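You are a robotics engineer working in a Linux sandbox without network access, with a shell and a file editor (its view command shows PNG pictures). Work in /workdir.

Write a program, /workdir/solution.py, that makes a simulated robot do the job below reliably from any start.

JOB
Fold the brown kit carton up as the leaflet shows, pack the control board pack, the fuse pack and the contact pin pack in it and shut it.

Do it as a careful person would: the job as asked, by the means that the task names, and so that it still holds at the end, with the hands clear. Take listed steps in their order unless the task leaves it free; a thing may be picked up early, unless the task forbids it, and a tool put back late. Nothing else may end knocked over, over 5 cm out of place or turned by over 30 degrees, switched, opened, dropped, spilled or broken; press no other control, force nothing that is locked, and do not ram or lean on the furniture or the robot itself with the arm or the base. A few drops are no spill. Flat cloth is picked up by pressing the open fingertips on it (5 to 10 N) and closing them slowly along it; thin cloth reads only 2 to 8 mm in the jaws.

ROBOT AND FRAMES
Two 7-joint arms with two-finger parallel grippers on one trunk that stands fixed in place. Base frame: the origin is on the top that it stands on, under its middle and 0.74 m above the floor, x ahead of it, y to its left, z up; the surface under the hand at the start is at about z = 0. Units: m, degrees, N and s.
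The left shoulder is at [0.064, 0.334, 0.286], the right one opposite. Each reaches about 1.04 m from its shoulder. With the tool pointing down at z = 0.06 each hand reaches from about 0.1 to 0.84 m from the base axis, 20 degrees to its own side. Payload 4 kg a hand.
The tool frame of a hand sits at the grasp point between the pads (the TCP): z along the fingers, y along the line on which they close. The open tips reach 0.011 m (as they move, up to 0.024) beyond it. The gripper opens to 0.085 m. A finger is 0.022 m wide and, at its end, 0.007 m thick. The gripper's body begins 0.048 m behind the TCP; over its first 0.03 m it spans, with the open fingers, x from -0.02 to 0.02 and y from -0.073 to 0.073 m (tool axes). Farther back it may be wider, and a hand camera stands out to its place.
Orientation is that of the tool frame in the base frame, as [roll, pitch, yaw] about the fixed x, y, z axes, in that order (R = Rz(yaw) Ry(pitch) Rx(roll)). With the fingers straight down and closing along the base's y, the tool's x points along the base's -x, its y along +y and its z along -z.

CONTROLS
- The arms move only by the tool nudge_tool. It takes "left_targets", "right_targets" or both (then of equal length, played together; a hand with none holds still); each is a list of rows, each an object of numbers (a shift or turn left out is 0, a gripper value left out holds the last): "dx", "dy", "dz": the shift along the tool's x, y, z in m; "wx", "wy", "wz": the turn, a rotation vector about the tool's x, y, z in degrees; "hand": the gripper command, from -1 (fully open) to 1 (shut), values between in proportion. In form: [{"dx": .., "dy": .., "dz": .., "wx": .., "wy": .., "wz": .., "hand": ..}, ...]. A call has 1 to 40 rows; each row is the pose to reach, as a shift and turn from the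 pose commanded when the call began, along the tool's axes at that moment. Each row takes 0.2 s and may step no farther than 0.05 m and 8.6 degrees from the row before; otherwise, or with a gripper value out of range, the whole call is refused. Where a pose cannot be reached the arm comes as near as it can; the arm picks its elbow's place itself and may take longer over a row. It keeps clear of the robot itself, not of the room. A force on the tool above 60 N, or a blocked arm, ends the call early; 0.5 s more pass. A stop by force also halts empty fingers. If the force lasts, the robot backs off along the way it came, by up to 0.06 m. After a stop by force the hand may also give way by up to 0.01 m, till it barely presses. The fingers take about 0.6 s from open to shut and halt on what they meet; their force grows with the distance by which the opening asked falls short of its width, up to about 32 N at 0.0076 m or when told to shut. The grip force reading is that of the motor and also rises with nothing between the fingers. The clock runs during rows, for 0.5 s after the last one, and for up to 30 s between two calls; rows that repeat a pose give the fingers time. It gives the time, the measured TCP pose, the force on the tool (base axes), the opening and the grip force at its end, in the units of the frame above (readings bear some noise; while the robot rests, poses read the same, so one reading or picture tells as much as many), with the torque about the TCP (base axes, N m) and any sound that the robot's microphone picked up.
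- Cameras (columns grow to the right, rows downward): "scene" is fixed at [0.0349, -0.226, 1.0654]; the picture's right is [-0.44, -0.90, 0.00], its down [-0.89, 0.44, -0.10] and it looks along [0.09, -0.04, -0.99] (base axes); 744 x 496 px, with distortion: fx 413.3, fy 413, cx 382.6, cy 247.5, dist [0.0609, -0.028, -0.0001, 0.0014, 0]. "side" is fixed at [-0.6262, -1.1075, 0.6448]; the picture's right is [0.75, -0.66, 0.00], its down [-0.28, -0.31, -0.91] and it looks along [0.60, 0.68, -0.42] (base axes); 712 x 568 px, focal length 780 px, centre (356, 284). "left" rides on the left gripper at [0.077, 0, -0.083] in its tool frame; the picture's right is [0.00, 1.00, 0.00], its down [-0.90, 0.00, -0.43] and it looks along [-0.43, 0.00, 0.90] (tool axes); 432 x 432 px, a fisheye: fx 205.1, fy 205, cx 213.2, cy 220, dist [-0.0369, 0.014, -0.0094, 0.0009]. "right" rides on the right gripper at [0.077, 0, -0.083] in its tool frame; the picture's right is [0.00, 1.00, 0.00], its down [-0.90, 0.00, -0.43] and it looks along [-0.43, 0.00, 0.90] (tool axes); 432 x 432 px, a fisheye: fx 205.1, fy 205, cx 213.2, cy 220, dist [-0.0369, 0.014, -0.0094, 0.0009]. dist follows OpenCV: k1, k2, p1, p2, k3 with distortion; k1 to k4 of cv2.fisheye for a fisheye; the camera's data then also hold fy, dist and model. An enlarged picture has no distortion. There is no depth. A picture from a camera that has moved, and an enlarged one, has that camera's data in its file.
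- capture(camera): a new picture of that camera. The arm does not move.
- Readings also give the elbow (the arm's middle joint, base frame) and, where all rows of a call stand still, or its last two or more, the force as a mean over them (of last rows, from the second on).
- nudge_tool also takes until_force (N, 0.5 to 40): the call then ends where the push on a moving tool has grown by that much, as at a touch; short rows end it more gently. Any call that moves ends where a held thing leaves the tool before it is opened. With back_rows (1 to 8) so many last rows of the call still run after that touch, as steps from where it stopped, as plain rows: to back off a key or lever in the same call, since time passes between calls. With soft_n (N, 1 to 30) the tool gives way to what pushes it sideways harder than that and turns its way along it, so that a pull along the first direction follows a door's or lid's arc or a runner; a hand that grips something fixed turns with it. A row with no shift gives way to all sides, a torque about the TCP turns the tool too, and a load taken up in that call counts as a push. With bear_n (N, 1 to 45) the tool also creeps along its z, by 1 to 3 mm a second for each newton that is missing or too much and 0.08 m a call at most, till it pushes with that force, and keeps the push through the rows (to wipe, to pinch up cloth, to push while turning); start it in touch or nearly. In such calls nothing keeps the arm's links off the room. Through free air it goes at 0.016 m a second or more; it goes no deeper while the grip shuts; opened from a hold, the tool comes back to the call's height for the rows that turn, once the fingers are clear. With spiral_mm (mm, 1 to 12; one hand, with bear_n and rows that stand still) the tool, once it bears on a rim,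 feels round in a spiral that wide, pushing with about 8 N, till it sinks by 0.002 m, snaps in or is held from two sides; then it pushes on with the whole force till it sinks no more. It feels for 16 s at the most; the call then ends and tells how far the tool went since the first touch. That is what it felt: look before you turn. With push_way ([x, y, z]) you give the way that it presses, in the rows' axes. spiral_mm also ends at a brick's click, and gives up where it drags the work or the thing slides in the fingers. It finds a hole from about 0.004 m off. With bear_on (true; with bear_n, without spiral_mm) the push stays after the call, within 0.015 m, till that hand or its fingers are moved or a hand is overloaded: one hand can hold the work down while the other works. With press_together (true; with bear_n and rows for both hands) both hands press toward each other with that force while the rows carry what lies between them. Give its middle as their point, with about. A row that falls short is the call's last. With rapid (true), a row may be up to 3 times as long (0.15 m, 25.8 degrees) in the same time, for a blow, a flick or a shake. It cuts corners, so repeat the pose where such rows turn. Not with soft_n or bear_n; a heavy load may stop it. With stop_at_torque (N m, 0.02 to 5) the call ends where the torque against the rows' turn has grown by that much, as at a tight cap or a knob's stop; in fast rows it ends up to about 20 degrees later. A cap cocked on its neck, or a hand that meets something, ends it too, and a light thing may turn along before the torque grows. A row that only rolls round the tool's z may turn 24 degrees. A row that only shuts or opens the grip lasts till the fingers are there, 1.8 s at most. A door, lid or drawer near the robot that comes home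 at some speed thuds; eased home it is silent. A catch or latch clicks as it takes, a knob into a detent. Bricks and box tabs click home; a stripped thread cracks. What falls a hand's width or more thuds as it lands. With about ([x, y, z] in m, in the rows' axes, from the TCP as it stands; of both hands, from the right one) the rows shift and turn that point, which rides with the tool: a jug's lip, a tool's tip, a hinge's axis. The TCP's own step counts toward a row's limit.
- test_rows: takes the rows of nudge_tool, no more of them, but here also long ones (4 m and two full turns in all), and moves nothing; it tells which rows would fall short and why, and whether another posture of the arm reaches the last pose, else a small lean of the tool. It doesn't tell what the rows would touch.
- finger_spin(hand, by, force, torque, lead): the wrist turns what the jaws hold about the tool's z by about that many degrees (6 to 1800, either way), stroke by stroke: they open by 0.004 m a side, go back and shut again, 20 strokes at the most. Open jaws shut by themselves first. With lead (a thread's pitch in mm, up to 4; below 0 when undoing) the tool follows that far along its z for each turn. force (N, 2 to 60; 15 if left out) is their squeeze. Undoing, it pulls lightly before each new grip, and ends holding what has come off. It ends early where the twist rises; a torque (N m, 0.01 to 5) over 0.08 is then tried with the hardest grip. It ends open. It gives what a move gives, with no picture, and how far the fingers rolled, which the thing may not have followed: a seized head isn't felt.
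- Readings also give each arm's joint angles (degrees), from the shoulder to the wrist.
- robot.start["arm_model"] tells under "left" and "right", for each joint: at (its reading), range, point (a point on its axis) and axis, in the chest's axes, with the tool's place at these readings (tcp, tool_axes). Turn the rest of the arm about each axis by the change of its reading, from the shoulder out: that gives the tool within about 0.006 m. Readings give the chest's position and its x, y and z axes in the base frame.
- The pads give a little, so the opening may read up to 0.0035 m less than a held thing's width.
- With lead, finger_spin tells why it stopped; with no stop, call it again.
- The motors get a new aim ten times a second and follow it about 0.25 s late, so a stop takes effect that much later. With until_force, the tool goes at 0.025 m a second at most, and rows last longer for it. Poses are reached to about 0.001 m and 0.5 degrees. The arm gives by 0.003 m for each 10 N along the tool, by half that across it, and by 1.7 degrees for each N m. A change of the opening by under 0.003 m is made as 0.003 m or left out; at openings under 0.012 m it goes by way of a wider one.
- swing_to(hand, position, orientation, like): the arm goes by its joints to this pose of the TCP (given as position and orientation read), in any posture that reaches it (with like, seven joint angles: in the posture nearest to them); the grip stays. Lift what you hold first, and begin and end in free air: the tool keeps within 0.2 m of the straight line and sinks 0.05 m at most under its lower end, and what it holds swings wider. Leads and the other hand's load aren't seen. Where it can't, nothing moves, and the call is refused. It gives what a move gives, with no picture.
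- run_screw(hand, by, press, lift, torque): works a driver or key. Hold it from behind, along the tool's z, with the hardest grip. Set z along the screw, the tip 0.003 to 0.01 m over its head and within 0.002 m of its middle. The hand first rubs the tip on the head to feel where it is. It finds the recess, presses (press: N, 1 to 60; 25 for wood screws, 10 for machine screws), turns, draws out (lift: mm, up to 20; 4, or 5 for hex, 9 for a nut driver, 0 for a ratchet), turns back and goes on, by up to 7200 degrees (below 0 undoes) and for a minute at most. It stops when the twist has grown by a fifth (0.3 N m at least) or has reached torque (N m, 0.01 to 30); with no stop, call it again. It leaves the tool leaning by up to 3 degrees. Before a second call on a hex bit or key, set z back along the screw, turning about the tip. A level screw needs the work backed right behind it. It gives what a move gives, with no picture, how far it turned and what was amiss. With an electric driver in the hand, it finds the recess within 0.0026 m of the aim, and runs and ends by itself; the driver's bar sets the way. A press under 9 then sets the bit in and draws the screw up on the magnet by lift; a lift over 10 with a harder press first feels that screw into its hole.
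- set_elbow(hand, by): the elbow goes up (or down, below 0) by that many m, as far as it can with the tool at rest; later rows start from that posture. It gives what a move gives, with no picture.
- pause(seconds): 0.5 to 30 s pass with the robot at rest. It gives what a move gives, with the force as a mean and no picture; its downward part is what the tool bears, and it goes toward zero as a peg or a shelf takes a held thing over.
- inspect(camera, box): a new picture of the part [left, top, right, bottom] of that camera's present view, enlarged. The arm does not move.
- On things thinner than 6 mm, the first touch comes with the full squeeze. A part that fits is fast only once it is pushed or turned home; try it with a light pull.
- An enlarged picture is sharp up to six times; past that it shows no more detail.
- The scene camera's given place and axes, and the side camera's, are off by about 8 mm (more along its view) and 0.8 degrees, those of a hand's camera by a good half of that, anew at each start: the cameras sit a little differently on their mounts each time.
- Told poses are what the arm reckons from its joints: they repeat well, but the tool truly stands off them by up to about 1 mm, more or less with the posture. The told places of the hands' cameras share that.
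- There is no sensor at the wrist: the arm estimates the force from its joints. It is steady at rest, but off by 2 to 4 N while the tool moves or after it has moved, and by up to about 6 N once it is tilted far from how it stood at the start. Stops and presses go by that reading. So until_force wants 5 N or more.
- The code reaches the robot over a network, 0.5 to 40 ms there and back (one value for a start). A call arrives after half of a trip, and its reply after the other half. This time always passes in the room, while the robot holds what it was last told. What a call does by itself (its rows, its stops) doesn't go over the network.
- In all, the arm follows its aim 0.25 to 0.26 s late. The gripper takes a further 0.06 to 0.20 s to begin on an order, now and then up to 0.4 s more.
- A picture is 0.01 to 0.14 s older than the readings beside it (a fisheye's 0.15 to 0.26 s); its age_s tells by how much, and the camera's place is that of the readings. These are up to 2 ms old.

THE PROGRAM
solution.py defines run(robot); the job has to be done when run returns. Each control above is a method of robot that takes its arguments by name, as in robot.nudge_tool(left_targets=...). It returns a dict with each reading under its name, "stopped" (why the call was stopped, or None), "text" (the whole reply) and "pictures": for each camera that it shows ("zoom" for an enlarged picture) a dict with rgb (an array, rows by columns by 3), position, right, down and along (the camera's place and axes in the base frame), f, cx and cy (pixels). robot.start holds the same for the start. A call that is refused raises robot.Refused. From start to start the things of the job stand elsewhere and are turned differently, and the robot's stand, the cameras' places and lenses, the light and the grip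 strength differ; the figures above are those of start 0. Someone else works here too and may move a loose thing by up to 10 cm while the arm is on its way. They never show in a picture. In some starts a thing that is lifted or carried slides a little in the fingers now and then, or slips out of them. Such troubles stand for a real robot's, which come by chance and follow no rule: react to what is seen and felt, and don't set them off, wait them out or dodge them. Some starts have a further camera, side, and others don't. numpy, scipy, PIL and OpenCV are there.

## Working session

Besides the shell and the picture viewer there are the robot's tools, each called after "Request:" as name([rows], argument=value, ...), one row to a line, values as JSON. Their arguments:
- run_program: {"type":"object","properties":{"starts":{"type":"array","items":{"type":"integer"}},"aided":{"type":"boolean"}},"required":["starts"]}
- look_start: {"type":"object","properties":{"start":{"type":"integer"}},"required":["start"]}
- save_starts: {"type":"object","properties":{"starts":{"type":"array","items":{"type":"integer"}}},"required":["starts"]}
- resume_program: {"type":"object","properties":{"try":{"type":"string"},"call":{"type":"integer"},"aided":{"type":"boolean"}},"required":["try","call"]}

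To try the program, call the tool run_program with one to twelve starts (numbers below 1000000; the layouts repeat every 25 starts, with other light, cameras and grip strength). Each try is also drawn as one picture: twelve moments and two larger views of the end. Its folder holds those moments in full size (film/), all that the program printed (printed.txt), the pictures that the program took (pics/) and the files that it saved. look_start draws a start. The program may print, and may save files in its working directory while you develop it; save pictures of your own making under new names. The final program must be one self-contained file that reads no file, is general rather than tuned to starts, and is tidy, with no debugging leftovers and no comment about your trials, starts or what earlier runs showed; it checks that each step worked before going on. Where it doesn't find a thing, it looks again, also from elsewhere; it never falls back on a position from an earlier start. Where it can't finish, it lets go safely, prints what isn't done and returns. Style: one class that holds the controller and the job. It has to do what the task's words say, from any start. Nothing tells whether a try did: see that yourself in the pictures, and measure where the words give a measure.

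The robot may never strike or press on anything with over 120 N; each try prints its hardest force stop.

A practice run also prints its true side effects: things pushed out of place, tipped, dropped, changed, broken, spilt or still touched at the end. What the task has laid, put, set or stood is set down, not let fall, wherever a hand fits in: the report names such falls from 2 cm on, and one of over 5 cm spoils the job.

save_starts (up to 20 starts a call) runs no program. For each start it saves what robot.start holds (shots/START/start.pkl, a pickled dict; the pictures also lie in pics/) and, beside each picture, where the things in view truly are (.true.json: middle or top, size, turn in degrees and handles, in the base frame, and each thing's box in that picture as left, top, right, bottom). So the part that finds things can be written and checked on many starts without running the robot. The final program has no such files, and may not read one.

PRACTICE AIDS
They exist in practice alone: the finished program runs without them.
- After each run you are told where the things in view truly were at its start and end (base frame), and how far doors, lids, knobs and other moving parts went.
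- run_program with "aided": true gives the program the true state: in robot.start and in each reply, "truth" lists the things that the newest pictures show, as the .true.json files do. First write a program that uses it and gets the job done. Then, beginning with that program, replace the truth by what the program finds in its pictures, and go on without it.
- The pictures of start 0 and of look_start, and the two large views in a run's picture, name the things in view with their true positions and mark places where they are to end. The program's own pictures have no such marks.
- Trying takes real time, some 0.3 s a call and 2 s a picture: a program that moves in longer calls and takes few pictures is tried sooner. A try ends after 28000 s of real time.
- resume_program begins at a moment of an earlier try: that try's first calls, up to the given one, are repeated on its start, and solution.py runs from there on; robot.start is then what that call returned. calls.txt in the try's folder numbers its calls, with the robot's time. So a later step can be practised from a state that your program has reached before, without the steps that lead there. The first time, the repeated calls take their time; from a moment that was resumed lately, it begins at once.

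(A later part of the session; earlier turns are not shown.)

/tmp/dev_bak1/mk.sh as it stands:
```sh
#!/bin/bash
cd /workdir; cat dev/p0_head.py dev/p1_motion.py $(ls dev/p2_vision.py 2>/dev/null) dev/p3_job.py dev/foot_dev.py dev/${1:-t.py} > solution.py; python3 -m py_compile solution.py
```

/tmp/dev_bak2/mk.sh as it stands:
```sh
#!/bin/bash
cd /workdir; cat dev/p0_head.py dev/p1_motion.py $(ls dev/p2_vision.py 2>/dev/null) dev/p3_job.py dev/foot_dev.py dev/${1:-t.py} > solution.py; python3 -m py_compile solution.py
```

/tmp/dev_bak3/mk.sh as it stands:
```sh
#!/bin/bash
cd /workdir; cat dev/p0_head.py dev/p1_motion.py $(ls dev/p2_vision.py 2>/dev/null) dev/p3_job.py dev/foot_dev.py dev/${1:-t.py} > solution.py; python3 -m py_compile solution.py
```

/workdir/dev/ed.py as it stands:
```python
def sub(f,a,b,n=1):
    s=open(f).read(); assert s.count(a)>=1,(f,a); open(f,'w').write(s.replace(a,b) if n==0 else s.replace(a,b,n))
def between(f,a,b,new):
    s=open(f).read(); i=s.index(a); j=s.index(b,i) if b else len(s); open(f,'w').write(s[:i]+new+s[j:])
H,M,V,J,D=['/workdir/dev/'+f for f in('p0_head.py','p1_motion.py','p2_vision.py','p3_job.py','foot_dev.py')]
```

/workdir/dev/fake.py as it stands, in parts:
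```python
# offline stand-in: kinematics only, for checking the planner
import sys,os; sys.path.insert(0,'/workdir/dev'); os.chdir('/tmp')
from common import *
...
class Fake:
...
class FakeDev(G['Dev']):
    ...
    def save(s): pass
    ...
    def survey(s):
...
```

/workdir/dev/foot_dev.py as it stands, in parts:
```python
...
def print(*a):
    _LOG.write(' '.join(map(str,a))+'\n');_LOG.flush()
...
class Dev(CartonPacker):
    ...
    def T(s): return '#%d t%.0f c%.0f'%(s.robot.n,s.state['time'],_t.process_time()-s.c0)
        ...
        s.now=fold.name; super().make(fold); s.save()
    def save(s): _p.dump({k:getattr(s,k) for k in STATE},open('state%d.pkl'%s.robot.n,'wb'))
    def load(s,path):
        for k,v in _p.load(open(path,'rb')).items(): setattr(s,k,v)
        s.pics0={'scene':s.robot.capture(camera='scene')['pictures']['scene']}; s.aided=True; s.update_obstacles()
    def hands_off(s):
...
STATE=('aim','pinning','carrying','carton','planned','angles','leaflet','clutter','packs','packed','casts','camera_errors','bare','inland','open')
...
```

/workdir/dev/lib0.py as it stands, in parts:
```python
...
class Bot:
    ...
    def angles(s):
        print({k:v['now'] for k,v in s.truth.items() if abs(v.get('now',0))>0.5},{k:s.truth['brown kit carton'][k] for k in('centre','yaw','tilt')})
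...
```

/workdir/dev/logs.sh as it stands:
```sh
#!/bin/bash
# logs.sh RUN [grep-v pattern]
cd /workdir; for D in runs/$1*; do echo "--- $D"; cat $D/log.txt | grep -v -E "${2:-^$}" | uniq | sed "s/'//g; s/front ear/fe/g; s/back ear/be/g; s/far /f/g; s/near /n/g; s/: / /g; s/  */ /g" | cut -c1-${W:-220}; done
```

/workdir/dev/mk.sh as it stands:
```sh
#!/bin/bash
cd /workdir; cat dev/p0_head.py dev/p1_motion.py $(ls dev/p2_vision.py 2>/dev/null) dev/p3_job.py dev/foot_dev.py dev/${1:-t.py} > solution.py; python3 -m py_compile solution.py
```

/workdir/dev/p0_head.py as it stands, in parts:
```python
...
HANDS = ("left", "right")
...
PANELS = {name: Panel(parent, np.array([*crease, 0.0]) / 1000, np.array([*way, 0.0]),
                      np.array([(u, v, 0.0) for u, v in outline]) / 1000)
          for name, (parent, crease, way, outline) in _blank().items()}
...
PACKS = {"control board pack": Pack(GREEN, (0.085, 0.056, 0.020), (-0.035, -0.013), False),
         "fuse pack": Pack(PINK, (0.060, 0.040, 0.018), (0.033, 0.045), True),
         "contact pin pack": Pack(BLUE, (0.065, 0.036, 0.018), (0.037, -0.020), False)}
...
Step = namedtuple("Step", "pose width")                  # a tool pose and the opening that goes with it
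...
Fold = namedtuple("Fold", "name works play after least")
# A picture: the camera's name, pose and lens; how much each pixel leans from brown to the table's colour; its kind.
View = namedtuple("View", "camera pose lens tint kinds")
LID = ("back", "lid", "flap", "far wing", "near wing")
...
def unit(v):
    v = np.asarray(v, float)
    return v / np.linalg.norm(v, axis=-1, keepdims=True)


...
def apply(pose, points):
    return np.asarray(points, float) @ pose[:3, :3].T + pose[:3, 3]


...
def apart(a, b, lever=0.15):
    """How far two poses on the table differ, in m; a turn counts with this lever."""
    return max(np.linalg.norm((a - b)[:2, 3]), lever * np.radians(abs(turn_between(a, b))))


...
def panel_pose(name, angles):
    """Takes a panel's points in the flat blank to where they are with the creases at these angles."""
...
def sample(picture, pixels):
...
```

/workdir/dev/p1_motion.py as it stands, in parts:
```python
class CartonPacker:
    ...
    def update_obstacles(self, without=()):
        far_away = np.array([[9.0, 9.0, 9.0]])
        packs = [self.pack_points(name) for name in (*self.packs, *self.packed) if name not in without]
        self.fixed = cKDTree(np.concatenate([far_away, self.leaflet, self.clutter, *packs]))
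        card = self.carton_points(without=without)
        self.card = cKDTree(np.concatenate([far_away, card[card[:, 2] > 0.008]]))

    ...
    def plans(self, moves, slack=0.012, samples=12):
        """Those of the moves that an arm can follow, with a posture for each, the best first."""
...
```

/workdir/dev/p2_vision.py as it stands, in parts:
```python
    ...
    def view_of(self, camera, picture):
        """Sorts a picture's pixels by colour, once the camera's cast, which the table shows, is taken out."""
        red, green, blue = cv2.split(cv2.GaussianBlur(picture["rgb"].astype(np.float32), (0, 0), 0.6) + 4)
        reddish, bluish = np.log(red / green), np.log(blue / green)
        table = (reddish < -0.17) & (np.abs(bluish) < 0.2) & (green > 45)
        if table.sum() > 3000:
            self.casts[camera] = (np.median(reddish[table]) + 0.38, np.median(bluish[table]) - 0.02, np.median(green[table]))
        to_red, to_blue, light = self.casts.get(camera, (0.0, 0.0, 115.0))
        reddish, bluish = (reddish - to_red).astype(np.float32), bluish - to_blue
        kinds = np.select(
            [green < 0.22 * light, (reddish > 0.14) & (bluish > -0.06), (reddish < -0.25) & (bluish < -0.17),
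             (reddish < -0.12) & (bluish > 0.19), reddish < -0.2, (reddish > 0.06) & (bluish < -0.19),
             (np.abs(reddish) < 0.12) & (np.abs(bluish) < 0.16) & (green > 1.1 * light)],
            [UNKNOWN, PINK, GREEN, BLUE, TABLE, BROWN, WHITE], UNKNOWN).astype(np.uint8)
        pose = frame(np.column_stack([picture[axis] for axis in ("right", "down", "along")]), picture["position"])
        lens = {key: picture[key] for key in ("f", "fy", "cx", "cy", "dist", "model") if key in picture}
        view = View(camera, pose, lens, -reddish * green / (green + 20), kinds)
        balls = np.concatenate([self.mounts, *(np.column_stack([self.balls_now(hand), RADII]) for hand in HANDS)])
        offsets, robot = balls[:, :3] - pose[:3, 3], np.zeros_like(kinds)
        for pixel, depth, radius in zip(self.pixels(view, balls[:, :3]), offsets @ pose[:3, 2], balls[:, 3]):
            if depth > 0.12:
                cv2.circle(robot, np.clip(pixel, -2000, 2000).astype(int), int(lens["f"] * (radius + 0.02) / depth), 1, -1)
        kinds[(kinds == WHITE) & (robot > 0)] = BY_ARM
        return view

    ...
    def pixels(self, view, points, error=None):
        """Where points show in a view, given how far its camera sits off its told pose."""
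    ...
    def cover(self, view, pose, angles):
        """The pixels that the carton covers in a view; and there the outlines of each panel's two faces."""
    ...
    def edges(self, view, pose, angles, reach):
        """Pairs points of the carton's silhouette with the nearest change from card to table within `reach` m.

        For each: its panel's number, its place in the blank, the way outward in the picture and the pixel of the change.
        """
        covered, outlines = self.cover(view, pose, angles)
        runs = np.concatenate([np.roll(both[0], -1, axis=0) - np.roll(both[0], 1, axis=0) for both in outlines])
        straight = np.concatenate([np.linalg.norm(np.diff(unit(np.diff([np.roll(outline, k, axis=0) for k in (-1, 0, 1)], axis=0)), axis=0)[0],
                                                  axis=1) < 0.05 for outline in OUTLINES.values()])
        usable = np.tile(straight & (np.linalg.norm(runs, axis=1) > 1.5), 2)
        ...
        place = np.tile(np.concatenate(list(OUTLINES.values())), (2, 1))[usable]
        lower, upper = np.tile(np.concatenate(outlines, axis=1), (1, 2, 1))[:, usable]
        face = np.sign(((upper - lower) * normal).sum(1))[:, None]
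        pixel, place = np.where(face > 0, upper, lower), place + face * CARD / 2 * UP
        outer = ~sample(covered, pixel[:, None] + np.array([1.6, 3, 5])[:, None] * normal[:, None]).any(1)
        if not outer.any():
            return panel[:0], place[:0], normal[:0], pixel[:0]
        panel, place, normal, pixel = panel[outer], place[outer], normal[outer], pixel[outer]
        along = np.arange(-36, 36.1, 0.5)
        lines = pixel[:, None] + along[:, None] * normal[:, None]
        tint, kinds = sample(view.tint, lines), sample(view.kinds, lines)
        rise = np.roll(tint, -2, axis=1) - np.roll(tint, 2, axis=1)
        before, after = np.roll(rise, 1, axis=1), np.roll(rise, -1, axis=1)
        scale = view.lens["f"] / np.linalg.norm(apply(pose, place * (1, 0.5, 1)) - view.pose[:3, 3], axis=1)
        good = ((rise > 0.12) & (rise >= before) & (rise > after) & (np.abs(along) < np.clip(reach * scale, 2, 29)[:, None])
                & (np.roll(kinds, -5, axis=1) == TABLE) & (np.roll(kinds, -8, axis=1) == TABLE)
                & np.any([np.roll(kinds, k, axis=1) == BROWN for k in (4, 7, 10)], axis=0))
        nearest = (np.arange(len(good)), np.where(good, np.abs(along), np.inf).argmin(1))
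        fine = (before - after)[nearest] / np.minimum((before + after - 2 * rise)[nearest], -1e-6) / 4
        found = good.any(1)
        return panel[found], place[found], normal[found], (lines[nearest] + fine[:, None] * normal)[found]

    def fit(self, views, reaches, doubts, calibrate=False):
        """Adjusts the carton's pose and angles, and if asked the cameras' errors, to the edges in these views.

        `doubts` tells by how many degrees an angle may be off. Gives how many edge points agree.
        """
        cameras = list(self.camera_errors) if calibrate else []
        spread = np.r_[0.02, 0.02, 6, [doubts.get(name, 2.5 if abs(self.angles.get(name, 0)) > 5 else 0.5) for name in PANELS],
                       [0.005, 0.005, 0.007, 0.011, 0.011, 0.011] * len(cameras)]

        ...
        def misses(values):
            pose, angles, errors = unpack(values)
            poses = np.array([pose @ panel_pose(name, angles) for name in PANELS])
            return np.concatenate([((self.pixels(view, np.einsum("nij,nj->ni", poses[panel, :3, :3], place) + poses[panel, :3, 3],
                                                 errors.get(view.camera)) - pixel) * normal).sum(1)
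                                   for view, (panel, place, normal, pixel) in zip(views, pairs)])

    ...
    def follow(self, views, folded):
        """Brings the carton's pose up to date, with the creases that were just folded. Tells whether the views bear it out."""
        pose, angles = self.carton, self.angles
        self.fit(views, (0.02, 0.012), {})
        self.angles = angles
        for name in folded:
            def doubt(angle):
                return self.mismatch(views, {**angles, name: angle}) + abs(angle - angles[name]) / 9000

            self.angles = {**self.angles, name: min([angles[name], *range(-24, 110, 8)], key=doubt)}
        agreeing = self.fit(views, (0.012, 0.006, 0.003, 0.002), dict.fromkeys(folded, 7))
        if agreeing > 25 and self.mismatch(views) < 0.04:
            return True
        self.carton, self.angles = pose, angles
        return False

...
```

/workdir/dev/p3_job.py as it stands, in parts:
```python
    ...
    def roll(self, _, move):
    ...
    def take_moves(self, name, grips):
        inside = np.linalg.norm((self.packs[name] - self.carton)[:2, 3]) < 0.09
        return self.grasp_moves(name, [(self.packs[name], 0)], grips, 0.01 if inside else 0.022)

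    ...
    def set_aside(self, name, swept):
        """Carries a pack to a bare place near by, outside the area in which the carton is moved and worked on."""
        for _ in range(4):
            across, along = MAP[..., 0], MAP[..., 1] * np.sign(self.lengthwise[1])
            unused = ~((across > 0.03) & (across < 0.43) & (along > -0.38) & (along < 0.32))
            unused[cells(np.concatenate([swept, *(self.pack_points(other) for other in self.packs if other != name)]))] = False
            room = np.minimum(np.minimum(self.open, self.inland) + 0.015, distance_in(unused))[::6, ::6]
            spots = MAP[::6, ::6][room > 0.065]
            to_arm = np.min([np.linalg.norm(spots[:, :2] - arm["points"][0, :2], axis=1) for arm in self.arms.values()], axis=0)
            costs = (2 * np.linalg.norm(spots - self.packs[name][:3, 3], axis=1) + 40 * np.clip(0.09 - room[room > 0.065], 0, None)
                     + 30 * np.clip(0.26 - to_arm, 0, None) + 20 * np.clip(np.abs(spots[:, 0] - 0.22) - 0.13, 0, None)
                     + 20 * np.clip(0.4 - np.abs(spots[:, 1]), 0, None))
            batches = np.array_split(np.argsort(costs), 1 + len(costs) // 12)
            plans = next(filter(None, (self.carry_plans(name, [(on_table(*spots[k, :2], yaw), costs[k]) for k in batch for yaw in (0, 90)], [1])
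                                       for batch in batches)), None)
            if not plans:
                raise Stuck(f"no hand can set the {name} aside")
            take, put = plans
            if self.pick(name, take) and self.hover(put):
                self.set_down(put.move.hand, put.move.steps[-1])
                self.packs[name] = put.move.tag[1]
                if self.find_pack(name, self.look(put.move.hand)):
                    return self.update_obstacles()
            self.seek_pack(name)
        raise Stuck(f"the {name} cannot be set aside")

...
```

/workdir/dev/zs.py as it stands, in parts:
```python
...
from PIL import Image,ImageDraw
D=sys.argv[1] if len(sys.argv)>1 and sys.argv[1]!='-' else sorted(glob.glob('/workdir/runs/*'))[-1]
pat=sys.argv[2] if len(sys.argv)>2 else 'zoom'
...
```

```bash
cd /workdir; wc -l dev/p?_*.py solution.py; for s in 9 12 13 21 24; do dev/logs.sh 064_start$s '^(Trace|  File|    |_pickle)'; done; grep drag runs/062_start30/log.txt; grep -c . runs/064_start3/calls.txt; ls runs/064_start3/pics | tail -3
```

```text
   253 dev/p0_head.py
   396 dev/p1_motion.py
   348 dev/p2_vision.py
   702 dev/p3_job.py
  1823 solution.py
  3522 total
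--- runs/064_start9
#26 t57 c16 survey [ 0.247 -0.14 ] 1 err [0.1 1. ] 0.0 shots11
 cams {scene [-12.4, 13.9, 2.0, 0.1, 0.2, 0.0], left [1.1, 3.0, 3.6, -0.5, -0.0, 0.0], right [3.0, -2.2, 9.7, -0.2, -0.4, -0.2]} packs [control board pack, fuse pack, contact pin pack]
#26 t57 c18 station fside [ 0.247 -0.139] 1 here
 pack err fuse right [-0.5 3.6] 0.1
 pack err fuse right [-0.7 3.6] -0.6
#41 t98 c18 aside fuse [0.32 0.42]
 pack err pin right [0.3 1.6] -1.2
#54 t121 c19 aside pin [ 0.29 -0.48]
#54 t121 c20 == fside r 0.1 0.0 v c0.5 pin -0.06,0.00 0.5 -0.0 u c0.8
#60 t135 c20 track [ 0.247 -0.14 ] 1 err [1.8 0.3] 0.1 
#64 t137 c21 track [ 0.247 -0.14 ] 1 err [2.2 2.8] -0.1 
#80 t173 c21 track [ 0.246 -0.141] 2 err [1.8 1.8] -0.1 {fside (89, 89), ffe (-25, -25), fbe (-26, -25)} 

#80 t173 c21 END
--- runs/064_start12
#28 t80 c16 survey [0.135 0.155] 9 err [-0.6 1.2] 0.1 shots11
 cams {scene [-6.1, -6.9, 18.0, 0.0, 0.1, 0.2], left [1.5, -1.5, -0.2, -0.3, 0.1, 0.2], right [-1.1, -2.7, -6.3, 0.0, 0.0, -0.6]} packs [control board pack, fuse pack, contact pin pack]
#28 t80 c19 station fside [ 0.24 -0.075] 0 
#41 t113 c20 aside fuse [0.23 0.54]
 pack err pin left [2.4 0.6] -1.2
#56 t143 c20 aside pin [0.14 0.63]
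#59 t148 c21 track [0.135 0.155] 9 err [0.2 1.7] 0.1 
#66 t160 c21 moved84 [0.222 0.008] 2 err [ 1.3 -0. ] 0.0 
#69 t166 c21 track [0.222 0.008] 2 err [-0.6 1.5] -0.2 
#75 t173 c22 moved15 [ 0.235 -0.062] 0 err [-0.8 0.9] 0.1 
#78 t174 c22 track [ 0.235 -0.062] 0 err [-0.6 1.8] 0.2 
#85 t180 c22 track [ 0.239 -0.073] 0 err [-1.5 1.5] -0.1 
#85 t180 c25 == fside r 0.1 -0.0 v c0.4 pin -0.06,0.00 0.5 -0.0 u c1.1
#92 t199 c25 track [ 0.239 -0.073] 0 err [1.6 1. ] -0.1 
#96 t202 c26 track [ 0.239 -0.073] -0 err [2.1 1.3] 0.1 
#106 t228 c26 track [ 0.238 -0.074] 0 err [1.9 1.4] 0.0 {fside (92, 89), ffe (-29, -27), fbe (-30, -27)} 

#106 t228 c26 END
--- runs/064_start13
#27 t71 c18 survey [ 0.077 -0.156] -9 err [-0.1 -0.3] -0.2 shots11
 cams {scene [-25.3, 14.0, 14.5, 0.0, 0.1, -0.4], left [2.0, -1.1, 3.3, -0.1, 0.3, -0.4], right [-0.7, -5.2, 8.5, -0.8, -0.1, 0.6]} packs [control board pack, fuse pack, contact pin pack]
#27 t71 c21 station fside [ 0.21 -0.045] 0 
 pack err pin right [-1.1 1.8] -0.5
 pack err pin right [2.3 1. ] 0.0
#40 t111 c21 aside pin [ 0.35 -0.63]
#51 t126 c26 moved56 [ 0.185 -0.095] -10 err [-1. -0.4] -0.1 shots3
#60 t142 c26 moved12 [ 0.206 -0.057] -5 err [0.4 0.9] -0.1 
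#69 t149 c27 moved8 [ 0.211 -0.049] -3 err [1.1 0.2] -0.1 
#78 t156 c28 moved5 [ 0.211 -0.048] -2 err [-0.3 -0. ] -0.0 
#78 t156 c30 == fside r 0.1 0.0 v c0.4 pin -0.06,0.00 0.4 -0.4 u c0.8
#88 t178 c31 track [ 0.211 -0.048] -2 err [0.5 1.5] -0.0 
#99 t205 c31 track [ 0.211 -0.048] -2 err [0.9 0.8] -0.0 {fside (90, 90), ffe (-29, -28), fbe (-29, -28)} 

#99 t205 c31 END
--- runs/064_start21
#25 t65 c16 survey [ 0.143 -0.172] 3 err [0.2 0.1] 0.0 shots11
 cams {scene [-4.8, 9.1, 12.6, -0.2, -0.1, 0.4], left [3.0, 1.4, -2.2, -0.1, 0.3, 0.0], right [4.5, -3.0, 5.3, 0.2, -0.0, 0.0]} packs [control board pack, fuse pack, contact pin pack]
#25 t65 c19 station fside [ 0.24 -0.075] 0 
 pack err board right [-1.6 -1. ] 0.2
#38 t112 c19 aside board [ 0.11 -0.6 ]
#52 t145 c20 aside fuse [ 0.11 -0.75]
#62 t159 c21 moved41 [ 0.202 -0.096] -2 err [2. 0.9] -0.0 
#71 t168 c22 moved12 [ 0.228 -0.08 ] -2 err [0.7 1. ] 0.0 
#80 t174 c22 moved5 [ 0.234 -0.078] -1 err [0.5 1.8] 0.1 
#80 t174 c25 == fside r 0.1 0.0 v c0.5 pin -0.06,0.00 0.5 -0.0 u c1.1
#90 t194 c25 track [ 0.234 -0.078] -1 err [ 1.9 -0.1] -0.2 
#100 t220 c25 track [ 0.234 -0.078] -1 err [ 1.6 -0.2] 0.0 {fside (92, 89), ffe (-29, -27), fbe (-28, -27)} 

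#100 t220 c25 END
--- runs/064_start24
#26 t57 c16 survey [ 0.267 -0.297] 0 err [-0.6 0.6] 0.1 shots11
 cams {scene [-5.5, -8.1, 7.5, -0.1, -0.1, 0.8], left [4.4, -0.8, 6.4, -0.0, 0.1, -0.2], right [0.1, -2.5, 9.9, -0.3, -0.1, 0.1]} packs [control board pack, fuse pack, contact pin pack]
#26 t57 c18 station fside [ 0.24 -0.075] 0 
 pack err board right [-2.5 0.5] -0.5
#39 t97 c19 aside board [ 0.11 -0.66]
#53 t127 c19 aside fuse [ 0.29 -0.66]
#62 t142 c20 moved37 [ 0.25 -0.111] -0 err [-0.3 0.8] -0.1 
#71 t150 c21 moved6 [ 0.244 -0.081] 0 err [-0.7 1.3] 0.0 
#71 t150 c23 == fside r 0.1 0.0 v c0.4 pin -0.06,0.00 0.5 -0.0 u c0.8
#98 t206 c24 track [ 0.244 -0.081] 0 err [ 0.7 -0.9] 0.0 {fside (103, 88), ffe (-24, -20), fbe (-25, -20)} 

#98 t206 c24 END
drag [ 0.2332 -0.077 ] -0.7591707137583361 55.9
drag [ 0.2514 -0.1034] 3.3033847267641665 428.3
drag [ 0.2496 -0.109 ] 1.1451131283865053 436.0
92
111_left.png
112_right.json
112_right.png
```

```bash
cd /workdir; ls runs/064_start9/pics | grep png | tr '\n' ' '; grep capture runs/064_start9/calls.txt | tr '\n' ';'; cat runs/064_start9/pics/$(ls runs/064_start9/pics | grep right.json | tail -1); ls runs/064_start9
```

```text
000_left.png 000_right.png 000_scene.png 000_side.png 005_scene.png 006_scene.png 008_left.png 011_left.png 015_left.png 018_left.png 022_right.png 024_right.png 027_right.png 029_right.png 033_scene.png 037_right.png 052_right.png 056_right.png 068_right.png 074_left.png 075_right.png 079_left.png 080_right.png 098_left.png 099_right.png 4 10.1 s capture;5 11.6 s capture;7 16.4 s capture;9 21.5 s capture;12 28.4 s capture;14 34.2 s capture;17 39.9 s capture;19 42.5 s capture;21 52.1 s capture;23 54.3 s capture;26 57.4 s capture;29 76.0 s capture;41 98.3 s capture;44 105.8 s capture;54 120.6 s capture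;59 134.7 s capture;60 134.7 s capture;63 137.4 s capture;64 137.5 s capture;79 173.0 s capture;80 173.1 s capture;{"position": [0.4219, -0.1332, 0.2161], "right": [0.0227, -0.9998, -0.0003], "down": [-0.9304, -0.0212, 0.3659], "along": [-0.3658, -0.0081, -0.9306], "f": 205.1, "cx": 213.2, "cy": 220.0, "fy": 205.0, "dist": [-0.0369, 0.014, -0.0094, 0.0009], "model": "fisheye", "age_s": 0.222}calls.txt
film
film.png
log.txt
map.pkl
pics
printed.txt
records.pkl
solution.py
state80.pkl
```

```bash
cd /workdir/dev; cat > rec.py <<'E'
import sys,time; sys.path.insert(0,'/workdir/dev')
from fake import *
np.set_printoptions(precision=2,suppress=True,linewidth=200)
class Run:
    def __init__(s,D):
        s.D=D=D if D[0]=='/' else '/workdir/runs/'+D
        calls=[int(l.split()[0]) for l in open(D+'/calls.txt') if l.split()[-1] in('capture','inspect')] if os.path.exists(D+'/calls.txt') else None
        F=sorted([f[:-4] for f in glob.glob(D+'/pics/*.png') if not os.path.basename(f).startswith('000') and os.path.exists(f[:-4]+'.json')],key=lambda f:int(os.path.basename(f).split('_')[0]))
        s.file=dict(zip(calls,F)); s.calls=calls; s.records=pickle.load(open(D+'/records.pkl','rb'))
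        s.d=CartonPacker(Fake(0)); s.d.look=None
    def view(s,n):
        f=s.file[n]; return s.d.view_of(f.split('_')[-1],load(f))
    def rgb(s,n): return load(s.file[n])['rgb']
    def setup(s,r):
        d=s.d; d.carton,d.angles,d.camera_errors,d.casts=r['carton'],r['angles'],dict(r['errors']),dict(r['casts'])
        return [s.view(x['n']) for x in r['shots']]
    def draw(s,n,view,pose,angles,scale=2,reach=0.004):
        im=cv2.resize(s.rgb(n),None,fx=scale,fy=scale,interpolation=cv2.INTER_CUBIC)
        for both in s.d.cover(view,pose,angles)[1]:
            cv2.polylines(im,[np.round(16*np.clip((both[1]+.5)*scale-.5,-4000,4000)).astype(np.int32)],True,(255,0,0),1,cv2.LINE_AA,4)
        for p in s.d.edges(view,pose,angles,reach)[3]: cv2.circle(im,np.round((p+.5)*scale-.5).astype(int),1,(255,255,0),-1)
        return im
def sheet(ims,cols,name='s1.png'):
    h=max(i.shape[0] for i in ims);w=max(i.shape[1] for i in ims); S=np.zeros((h*((len(ims)+cols-1)//cols),w*cols,3),np.uint8)
    for k,i in enumerate(ims): S[k//cols*h:k//cols*h+i.shape[0],k%cols*w:k%cols*w+i.shape[1]]=i
    cv2.imwrite('/workdir/dev/'+name,S[:,:,::-1])
E
cat > v2.py <<'E'
from rec import *
for D in sys.argv[1:]:
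    R=Run(D); d=R.d; print(D)
    items=[]
    for r in R.records:
        pose,ang=r['truth']; ang={**r['got'][1],**ang}
        for x,v in zip(r['shots'],R.setup(r)):
            if v.camera!='scene': items.append((x['n'],v,pose,ang))
    def per_view(tag):
        out=[]
        for n,v,pose,ang in items:
            d.carton,d.angles=pose,ang; k=d.fit([v],(0.006,0.003,0.002),dict.fromkeys(PANELS,0.01)); out.append('%d%s:%.1f,%.1f'%(n,v.camera[0],*((d.carton-pose)[:2,3]*1e3)))
        print(tag,' '.join(out))
    per_view('told')
    for cam in HANDS:
        for it in range(2):
            P=[(v,np.array([pose@panel_pose(k,ang) for k in PANELS]),d.edges(v,pose,ang,0.004)) for n,v,pose,ang in items if v.camera==cam]
            def res(e): return np.concatenate([((d.pixels(v,np.einsum('nij,nj->ni',T[p,:3,:3],pl)+T[p,:3,3],e[:6])-px)*nr).sum(1)+e[6] for v,T,(p,pl,nr,px) in P])
            o=least_squares(res,np.r_[R.records[0]['errors'][cam],0],loss='cauchy',x_scale=[.005]*3+[.01]*3+[1]); d.camera_errors[cam]=o.x[:6]
        f=lambda e:np.r_[e[:3]*1e3,np.degrees(e[3:6])]
        print(cam,f(R.records[0]['errors'][cam]),'->',f(o.x),'bias %.2f rms %.2f'%(o.x[6],np.median(np.abs(o.fun))))
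    per_view('best')
E
python3 v2.py 064_start3 064_start9 064_start12 064_start21
```

```text
064_start3
told 45l:1.4,4.0 46r:1.0,0.1 51l:1.6,4.0 52r:-0.4,-1.8 55l:0.3,6.0 56r:0.4,0.4 61l:1.3,6.3 62r:-0.0,-0.6 64l:1.2,6.5 65r:0.8,0.9 71l:1.4,5.5 72r:0.6,0.5 77l:1.2,-1.3 78r:1.1,-3.3 81l:1.2,-1.3 82r:1.8,-3.5 91l:0.3,-0.5 92r:1.7,-0.7
left [-2.95  0.7   7.66  0.08  0.21 -0.28] -> [-3.54 -0.06  6.84 -0.01  0.16 -0.33] bias 0.74 rms 0.24
right [ 3.29 -1.86 -2.69  0.    0.15  0.11] -> [ 2.93 -0.87 -4.87  0.21  0.03 -0.19] bias 1.11 rms 0.20
best 45l:1.5,2.3 46r:-1.0,0.9 51l:1.1,1.5 52r:-1.1,-5.7 55l:0.9,3.5 56r:-1.8,1.0 61l:1.0,3.4 62r:-2.3,1.3 64l:0.9,3.8 65r:-1.5,1.3 71l:1.0,3.1 72r:-1.7,0.9 77l:1.6,-0.9 78r:-1.3,-3.0 81l:1.6,-0.7 82r:-1.0,-3.4 91l:0.7,0.1 92r:-1.1,-3.2
064_start9
told 59l:2.2,-0.3 60r:0.9,3.7 63l:2.6,-0.1 64r:1.8,3.1 79l:2.2,0.7 80r:1.5,2.1
left [ 1.14  3.01  3.55 -0.48 -0.01  0.  ] -> [ 1.44  4.91  1.98 -0.38  0.26  0.1 ] bias 0.27 rms 0.18
right [ 3.   -2.18  9.69 -0.24 -0.42 -0.16] -> [ 3.78 -0.48  9.16 -0.13 -0.16 -0.29] bias 0.07 rms 0.29
best 59l:-0.3,-0.5 60r:-0.5,0.8 63l:0.1,-0.2 64r:0.4,0.1 79l:-0.3,0.2 80r:0.2,-0.8
064_start12
told 58l:0.8,2.8 59r:0.3,0.7 65l:0.8,4.4 66r:1.4,0.1 68l:0.6,4.4 69r:-0.4,0.4 74l:0.9,5.3 75r:-0.5,-0.5 77l:0.9,5.4 78r:-0.3,0.6 84l:1.5,5.5 85r:-1.2,0.2 91l:1.7,1.2 92r:1.8,-0.2 95l:2.3,2.2 96r:2.0,-0.2 105l:2.0,2.2 106r:1.9,-0.2
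left [ 1.55 -1.5  -0.2  -0.27  0.09  0.2 ] -> [ 1.64 -0.74 -3.02 -0.24  0.1   0.35] bias 0.34 rms 0.16
right [-1.14 -2.66 -6.3   0.04  0.02 -0.58] -> [-0.15 -1.27 -7.48  0.16 -0.07 -0.54] bias 0.66 rms 0.24
best 58l:0.7,1.2 59r:-0.1,1.0 65l:-0.1,1.2 66r:-0.3,-1.2 68l:-0.3,1.2 69r:-1.0,1.1 74l:1.1,1.5 75r:-1.3,0.3 77l:1.2,1.6 78r:-1.0,1.4 84l:1.7,1.5 85r:-2.0,1.0 91l:-0.3,-0.5 92r:0.7,-0.7 95l:-0.0,-0.5 96r:1.1,-0.9 105l:-0.3,-0.5 106r:0.9,0.5
064_start21
told 54l:1.1,-0.1 55r:0.0,0.0 61l:2.3,0.6 62r:0.0,0.0 64l:1.5,-0.4 65r:0.0,0.0 70l:1.0,0.8 71r:0.0,0.0 73l:0.6,-0.5 74r:0.0,0.0 79l:0.7,1.3 80r:0.0,0.0 85l:1.2,-0.5 86r:1.1,-0.3 89l:2.1,1.0 90r:1.3,-0.1 99l:1.9,0.4 100r:1.5,0.4
left [ 3.02  1.42 -2.19 -0.14  0.34  0.03] -> [ 4.59  2.4  -4.97 -0.26 -0.05 -0.14] bias 1.19 rms 0.32
right [ 4.52 -2.97  5.26  0.17 -0.04  0.04] -> [ 4.92 -1.32  6.14  0.29 -0.05  0.1 ] bias 0.16 rms 0.17
best 54l:1.8,1.5 55r:0.0,0.0 61l:-1.5,2.0 62r:0.0,0.0 64l:-1.7,1.0 65r:0.0,0.0 70l:-2.0,2.4 71r:0.0,0.0 73l:-2.4,1.1 74r:0.0,0.0 79l:-2.1,2.7 80r:0.0,0.0 85l:-0.5,-1.4 86r:0.0,-0.2 89l:-0.6,-1.2 90r:0.2,-0.2 99l:-0.7,-1.6 100r:0.2,0.1
```

```bash
cd /workdir/dev; cat > v3.py <<'E'
from rec import *
R=Run(sys.argv[1]); ims=[]
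for n in eval(sys.argv[2]):
    r=next(r for r in R.records if any(x['n']==n for x in r['shots'])); R.setup(r)
    pose,ang=r['truth'] if len(sys.argv)<4 else r['got']; ims.append(R.draw(n,R.view(n),pose,{**r['got'][1],**ang},2 if len(eval(sys.argv[2]))<3 else 1.2))
sheet(ims,2 if len(ims)<3 else 3)
E
python3 v3.py 064_start3 '[82,92]'
```

```text
(no output)
```

View /workdir/dev/s1.png

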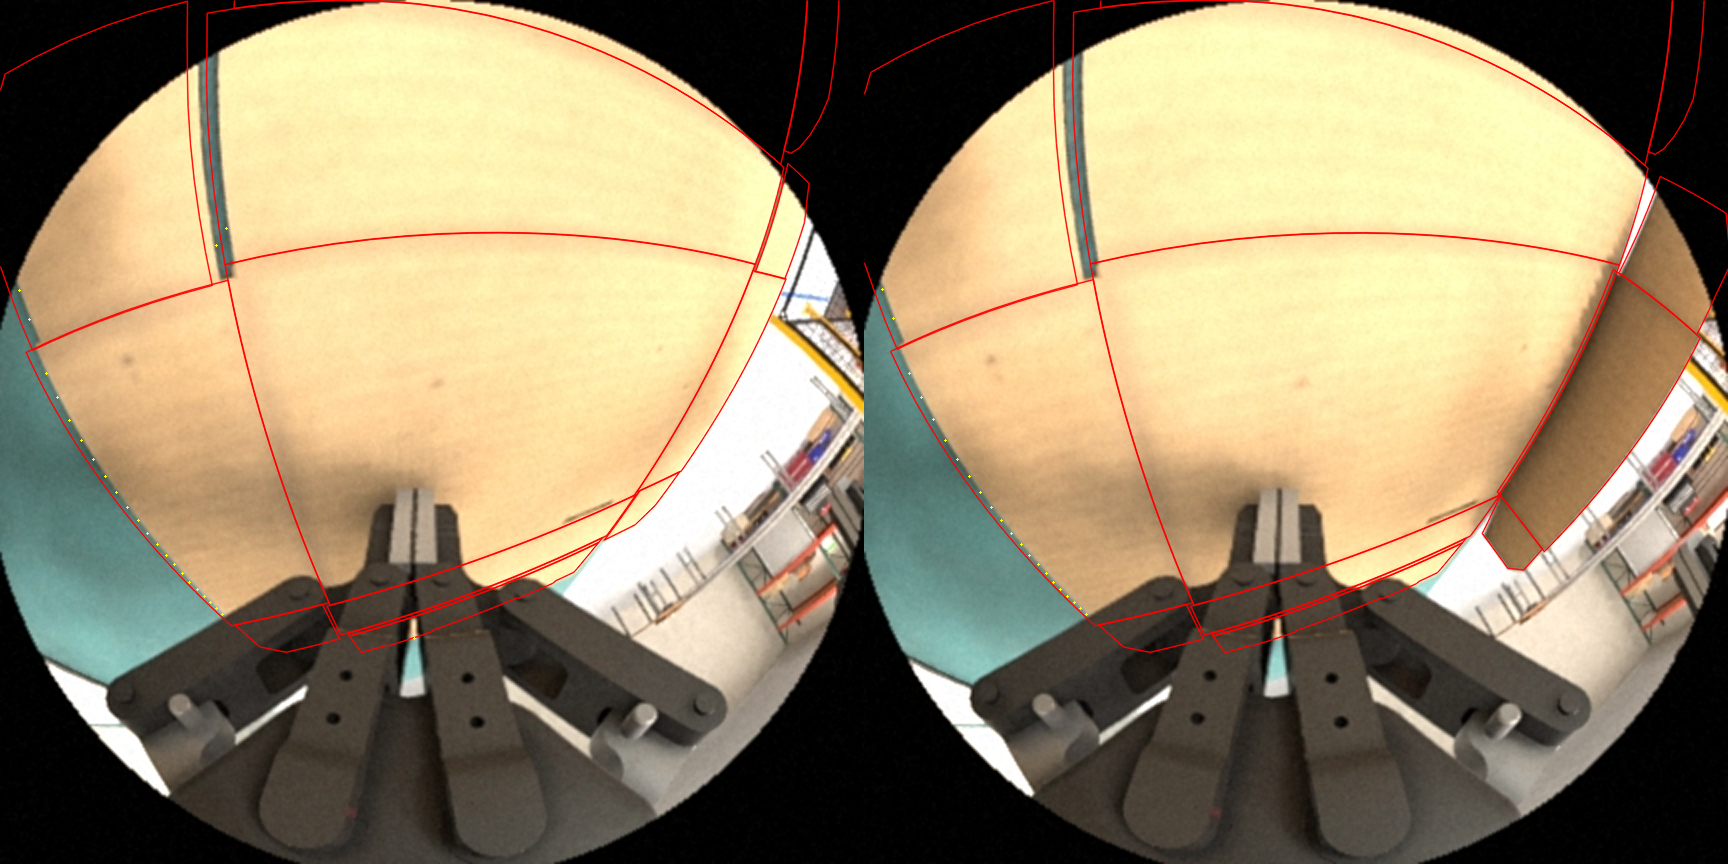

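```bash
cd /workdir/dev; python3 - <<'E'
from ed import *
sub(H,'''how much each pixel leans from brown to the table's colour; its kind.
View = namedtuple("View", "camera pose lens tint kinds")''','''each pixel's colour and kind.
View = namedtuple("View", "camera pose lens colours kinds")''')
sub(V,"view = View(camera, pose, lens, -reddish * green / (green + 20), kinds)",'view = View(camera, pose, lens, picture["rgb"].astype(np.float32), kinds)')
sub(V,"(reddish - to_red).astype(np.float32), bluish - to_blue","reddish - to_red, bluish - to_blue")
sub(V,"(reddish > 0.06) & (bluish < -0.19),","((reddish > 0.06) | (red > 245)) & (bluish < -0.19),")
sub(V,"with the nearest change from card to table within","with the nearest change from card to background within")
between(V,"        along = np.arange(-36, 36.1, 0.5)","    def fit(",'''        along = np.arange(-36, 36.1, 0.5)
        kinds = sample(view.kinds, pixel[:, None] + along[:, None] * normal[:, None])
        card, ground = kinds == BROWN, (kinds == TABLE) | (kinds == WHITE)
        scale = view.lens["f"] / np.linalg.norm(apply(pose, place * (1, 0.5, 1)) - view.pose[:3, 3], axis=1)
        good = (card & np.roll(card, 4, axis=1) & ~np.roll(card, -1, axis=1) & np.roll(ground, -6, axis=1) & np.roll(ground, -9, axis=1)
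                & (np.abs(along) < np.clip(reach * scale + 1, 2, 29)[:, None]))
        found = good.any(1)
        panel, place, normal = panel[found], place[found], normal[found]
        pixel = pixel[found] + (along[np.where(good[found], np.abs(along), np.inf).argmin(1), None] + 0.5) * normal
        for _ in range(2 * found.any()):
            colours = sample(view.colours, pixel[:, None] + np.linspace(-3, 3, 13)[:, None] * normal[:, None])
            inside, outside = unit(colours[:, :2].mean(1) + 1), colours[:, -2:].mean(1)
            apart_from_card = outside - inside * (outside * inside).sum(1, keepdims=True)
            share = np.einsum("nkc,nc->nk", colours[:, 2:-2], apart_from_card) / ((apart_from_card ** 2).sum(1, keepdims=True) + 1)
            pixel = pixel + 4.5 * np.clip(0.5 - share.mean(1, keepdims=True), -0.4, 0.4) * normal
        return panel, place, normal, pixel

''')
E
./mk.sh; cat > v2.py <<'E'
from rec import *
for D in sys.argv[1:]:
    R=Run(D); d=R.d; out=[]
    sv=[R.view(n) for n in R.calls if n<=R.records[0]['n']]; sv=sv[:[i for i,v in enumerate(sv) if v.camera=='scene'][2]+1][1:]
    m=pickle.load(open(R.D+'/map.pkl','rb')); d.carton=m['carton']; d.camera_errors={k:np.zeros(6) for k in m['camera_errors']}; d.camera_errors['scene']=m['camera_errors']['scene']
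    d.fit(sv,(0.015,0.008,0.004,0.003,0.002),{},calibrate=True); cal=dict(d.camera_errors)
    f=lambda e:np.r_[e[:3]*1e3,np.degrees(e[3:6])]
    items=[]
    for r in R.records:
        pose,ang=r['truth']; ang={**r['got'][1],**ang}; V=R.setup(r); d.camera_errors=dict(cal)
        ok=d.follow(V,r['folded']); out.append('%d%s:%.1f,%.1f'%(r['n'],'' if ok else '!',*((d.carton-pose)[:2,3]*1e3))+''.join(' %s %.0f/%.0f'%(k,d.angles[k],ang[k]) for k in r['folded'][:1]))
        items+=[(x['n'],v,pose,ang) for x,v in zip(r['shots'],V) if v.camera!='scene']
    print(D,' '.join(out))
    for cam in HANDS:
        for it in range(2):
            P=[(v,np.array([pose@panel_pose(k,ang) for k in PANELS]),d.edges(v,pose,ang,0.004)) for n,v,pose,ang in items if v.camera==cam]
            def res(e): return np.concatenate([((d.pixels(v,np.einsum('nij,nj->ni',T[p,:3,:3],pl)+T[p,:3,3],e[:6])-px)*nr).sum(1)+e[6] for v,T,(p,pl,nr,px) in P])
            o=least_squares(res,np.r_[cal[cam],0],loss='cauchy',x_scale=[.005]*3+[.01]*3+[1]); d.camera_errors[cam]=o.x[:6]
        print('  ',cam,f(cal[cam]),'->',f(o.x),'bias %.2f rms %.2f'%(o.x[6],np.median(np.abs(o.fun))))
E
python3 v2.py 064_start{3,9,12,21,24,13,6,15}
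```

```text
064_start3 44:1.4,-0.2 50!:33.2,-82.6 54:1.5,0.4 60:0.5,-0.2 63:1.3,0.5 70:1.2,0.6 76:0.9,-1.8 80:1.3,-2.5 90:0.3,-2.4 far side 94/87
   left [-1.01 -1.46  5.37 -0.41  0.03 -0.4 ] -> [-2.82  0.65  6.12  0.14  0.07 -0.33] bias 0.24 rms 0.25
   right [ 4.93 -0.53 -2.7   0.23 -0.14 -0.17] -> [ 2.85  0.19 -4.27  0.4   0.19 -0.12] bias 0.12 rms 0.39
064_start9 58:0.8,2.0 62:1.1,2.1 78:0.6,0.9 far side 89/89
   left [ 1.36  3.61  1.92 -0.47 -0.07  0.11] -> [ 0.68  5.    1.55 -0.44  0.36  0.13] bias -0.06 rms 0.17
   right [ 1.9  -1.2   7.19 -0.19 -0.16 -0.12] -> [ 2.94 -0.95  8.08 -0.24 -0.06 -0.3 ] bias -0.25 rms 0.29
064_start12 57:-0.3,1.2 64!:18.2,-82.6 67:-0.5,1.6 73:-1.1,1.4 76:-0.9,2.0 83:-1.8,1.8 90:1.3,0.8 94:1.7,0.8 104:1.0,0.9 far side 91/89
   left [ 0.96 -1.14 -1.42 -0.25  0.13  0.32] -> [ 2.35 -1.52 -3.1  -0.34  0.04  0.24] bias 0.26 rms 0.19
   right [-0.77 -2.02 -7.18  0.08 -0.06 -0.47] -> [ 0.57  0.05 -7.28  0.35 -0.12 -0.48] bias -0.29 rms 0.31
064_start21 53:1.4,0.9 60:2.0,0.9 63:1.2,0.1 69:0.9,1.1 72:-0.1,0.8 78:0.4,1.9 84:0.7,-0.3 88:0.9,-0.1 98:0.7,-0.3 far side 90/89
   left [ 3.45  1.63 -3.51 -0.2   0.28  0.02] -> [ 3.41  2.72 -5.45 -0.27  0.17  0.03] bias 0.89 rms 0.40
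   right [ 4.06 -2.55  3.96  0.17  0.01  0.13] -> [ 4.47 -2.18  5.23  0.14  0.    0.13] bias -0.10 rms 0.18
064_start24 54:-0.4,0.0 60:-0.2,1.0 63:0.1,0.3 69:-0.8,1.4 75:-0.3,-0.4 79:-0.4,-1.0 96:-0.6,-1.1 far side 95/88
   left [ 4.55 -0.75  4.28 -0.13  0.11 -0.19] -> [ 3.74  0.05  4.82 -0.1   0.27 -0.16] bias 0.10 rms 0.30
   right [ 0.14 -2.26  8.26 -0.37 -0.12  0.11] -> [-0.88 -2.32  8.63 -0.3  -0.07  0.13] bias 0.10 rms 0.18
064_start13 42:-0.5,-0.3 48:1.4,12.8 52:0.0,-1.4 58:0.3,0.3 61:-0.3,-2.2 67:1.2,-0.2 70:1.1,-0.6 76:-0.1,-0.6 82:0.0,1.1 86:-0.2,1.2 97:-0.2,0.7 far side 90/90
   left [ 1.81 -0.42  1.64 -0.13  0.3  -0.46] -> [ 1.18 -1.49  0.65 -0.29  0.47 -0.66] bias 0.11 rms 0.32
   right [-0.71 -4.77  7.58 -0.82 -0.13  0.54] -> [ 0.39 -5.04  7.78 -1.02 -0.11  0.5 ] bias 0.23 rms 0.19
064_start6 40:-1.5,-0.2 46:0.6,1.3 49:-0.7,-0.4 56:-0.4,-0.5 59:-0.2,-1.5 66:0.4,-1.8 69:0.8,-1.8 75:-0.7,-0.8 82:-0.1,-1.3 86:-0.1,-0.9 96:-0.3,-1.2 far side 91/90
   left [-2.1   6.91 -4.74  0.12 -0.07 -0.14] -> [-1.67  6.7  -4.66  0.05 -0.07 -0.13] bias -0.01 rms 0.41
   right [-3.22  3.41  0.51  0.08  0.06  0.58] -> [-4.8  -0.16  0.55 -0.66  0.13  0.6 ] bias 0.48 rms 0.21
064_start15 46:-0.5,-0.6 52:-0.8,-1.9 55:-0.5,-0.3 62:-0.9,-0.5 65:-1.4,-0.7 71:-0.7,-0.9 74:-0.2,0.7 80:-0.4,-1.0 83:-0.3,-1.0 89:-0.4,-0.5 97:0.2,-0.0 101:0.5,0.4 112:0.5,1.4 far side 94/89
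   left [-4.3  -5.23  6.01  0.26  0.1   0.21] -> [-2.32 -5.19  7.14  0.16  0.05  0.18] bias 0.21 rms 0.24
   right [ 2.2  -3.22  5.76 -0.07  0.13 -0.2 ] -> [ 1.27 -2.78  5.09  0.18  0.15 -0.01] bias -0.03 rms 0.30
```

```bash
cd /workdir/dev; python3 - <<'E'
from ed import *
sub(D,"def save(s): _p.dump({k:getattr(s,k) for k in STATE},open('state%d.pkl'%s.robot.n,'wb'))","def save(s): _p.dump({k:{h:tuple(v) for h,v in s.aim.items()} if k=='aim' else getattr(s,k) for k in STATE},open('state%d.pkl'%s.robot.n,'wb'))")
sub(D,"setattr(s,k,v)\n","setattr(s,k,{h:Step(*x) for h,x in v.items()} if k=='aim' else v)\n")
sub(V,'''        self.fit(views, (0.02, 0.012), {})
        self.angles = angles
''','''        for _ in range(4):
            last = self.carton
            self.fit(views, (0.02, 0.012), {})
            self.angles = angles
            if apart(self.carton, last) < 0.003:
                break
''')
E
./mk.sh; cat > w1.py <<'E'
from fake import *
import builtins
for i in range(25):
    f=Fake(i); f.i=i; G['print']=lambda *a:None; d=FakeDev(f)
    import io,contextlib
    with contextlib.redirect_stdout(io.StringIO()): d.survey()
    out=[]
    for n in PACKS:
        if n not in d.packs: out.append(n.split()[-2]+' ?'); continue
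        d.update_obstacles((n,)); r=[]
        for ax in (0,1):
            if PACKS[n].size[ax]>0.07: continue
            P=d.plans(d.take_moves(n,product(HANDS,[ax],(1,-1),(0,-16,16,-32,32,-45,45))),slack=0.008)
            r.append('%d:%s'%(ax,'%.1f%s%d'%(P[0].cost,P[0].move.hand[0],P[0].move.tag[0][3]) if P else '-'))
        p=d.packs[n][:2,3]; df=min(np.linalg.norm(p-(.064,y)) for y in(.334,-.334))
        if df<0.2 or np.linalg.norm(p)<0.16 or '-' in ''.join(x[2] for x in r): out.append('%s(%.2f %.2f) foot%.3f %s'%(n.split()[-2],*p,df,' '.join(r)))
    builtins.print(i,' | '.join(out))
E
python3 w1.py
```

```text
0 
1 pin(0.15 -0.26) foot0.113 0:1.9l-32 1:-
2 
3 pin(0.22 -0.21) foot0.199 0:0.2l0 1:0.2l0
4 board(0.17 -0.29) foot0.118 1:5.8l45 | fuse(0.02 -0.16) foot0.178 0:0.3l0 1:0.2l0 | pin(0.19 0.46) foot0.173 0:1.8l32 1:0.7r16
5 board(0.20 0.26) foot0.151 1:0.5r0
6 pin(0.10 0.18) foot0.163 0:0.7r0 1:0.4r0
7 board(0.25 0.30) foot0.188 1:0.3r0 | fuse(0.08 0.20) foot0.133 0:1.5r-16 1:5.3r45 | pin(0.25 -0.28) foot0.194 0:0.2l0 1:0.2l0
8 
9 fuse(0.08 0.14) foot0.196 0:0.2r0 1:0.4r0 | pin(0.25 -0.38) foot0.195 0:0.6l16 1:1.0r-16
10 pin(0.00 0.18) foot0.164 0:0.5r0 1:0.2r0
11 pin(0.07 0.09) foot0.247 0:1.1r-16 1:2.0r-16
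12 pin(0.23 -0.23) foot0.195 0:0.3l0 1:0.2l0
13 
14 
15 pin(0.02 -0.12) foot0.222 0:0.4l0 1:0.3l0
16 board(0.04 0.13) foot0.203 1:0.3r0
17 board(0.15 0.22) foot0.140 1:0.7r-16 | fuse(-0.00 0.25) foot0.105 0:5.9r45 1:4.7r32 | pin(0.21 -0.36) foot0.152 0:0.8l0 1:0.6l0
18 pin(0.08 -0.17) foot0.163 0:0.2l0 1:0.5l0
19 pin(0.08 0.11) foot0.222 0:0.2r0 1:0.2r0
20 pin(0.07 0.19) foot0.145 0:0.7r0 1:0.5r0
21 board(0.07 0.23) foot0.108 1:2.5r-32 | pin(0.21 -0.43) foot0.176 0:0.6l16 1:1.6r16
22 pin(0.02 0.20) foot0.144 0:0.7r-16 1:1.1r16
23 
24 
```

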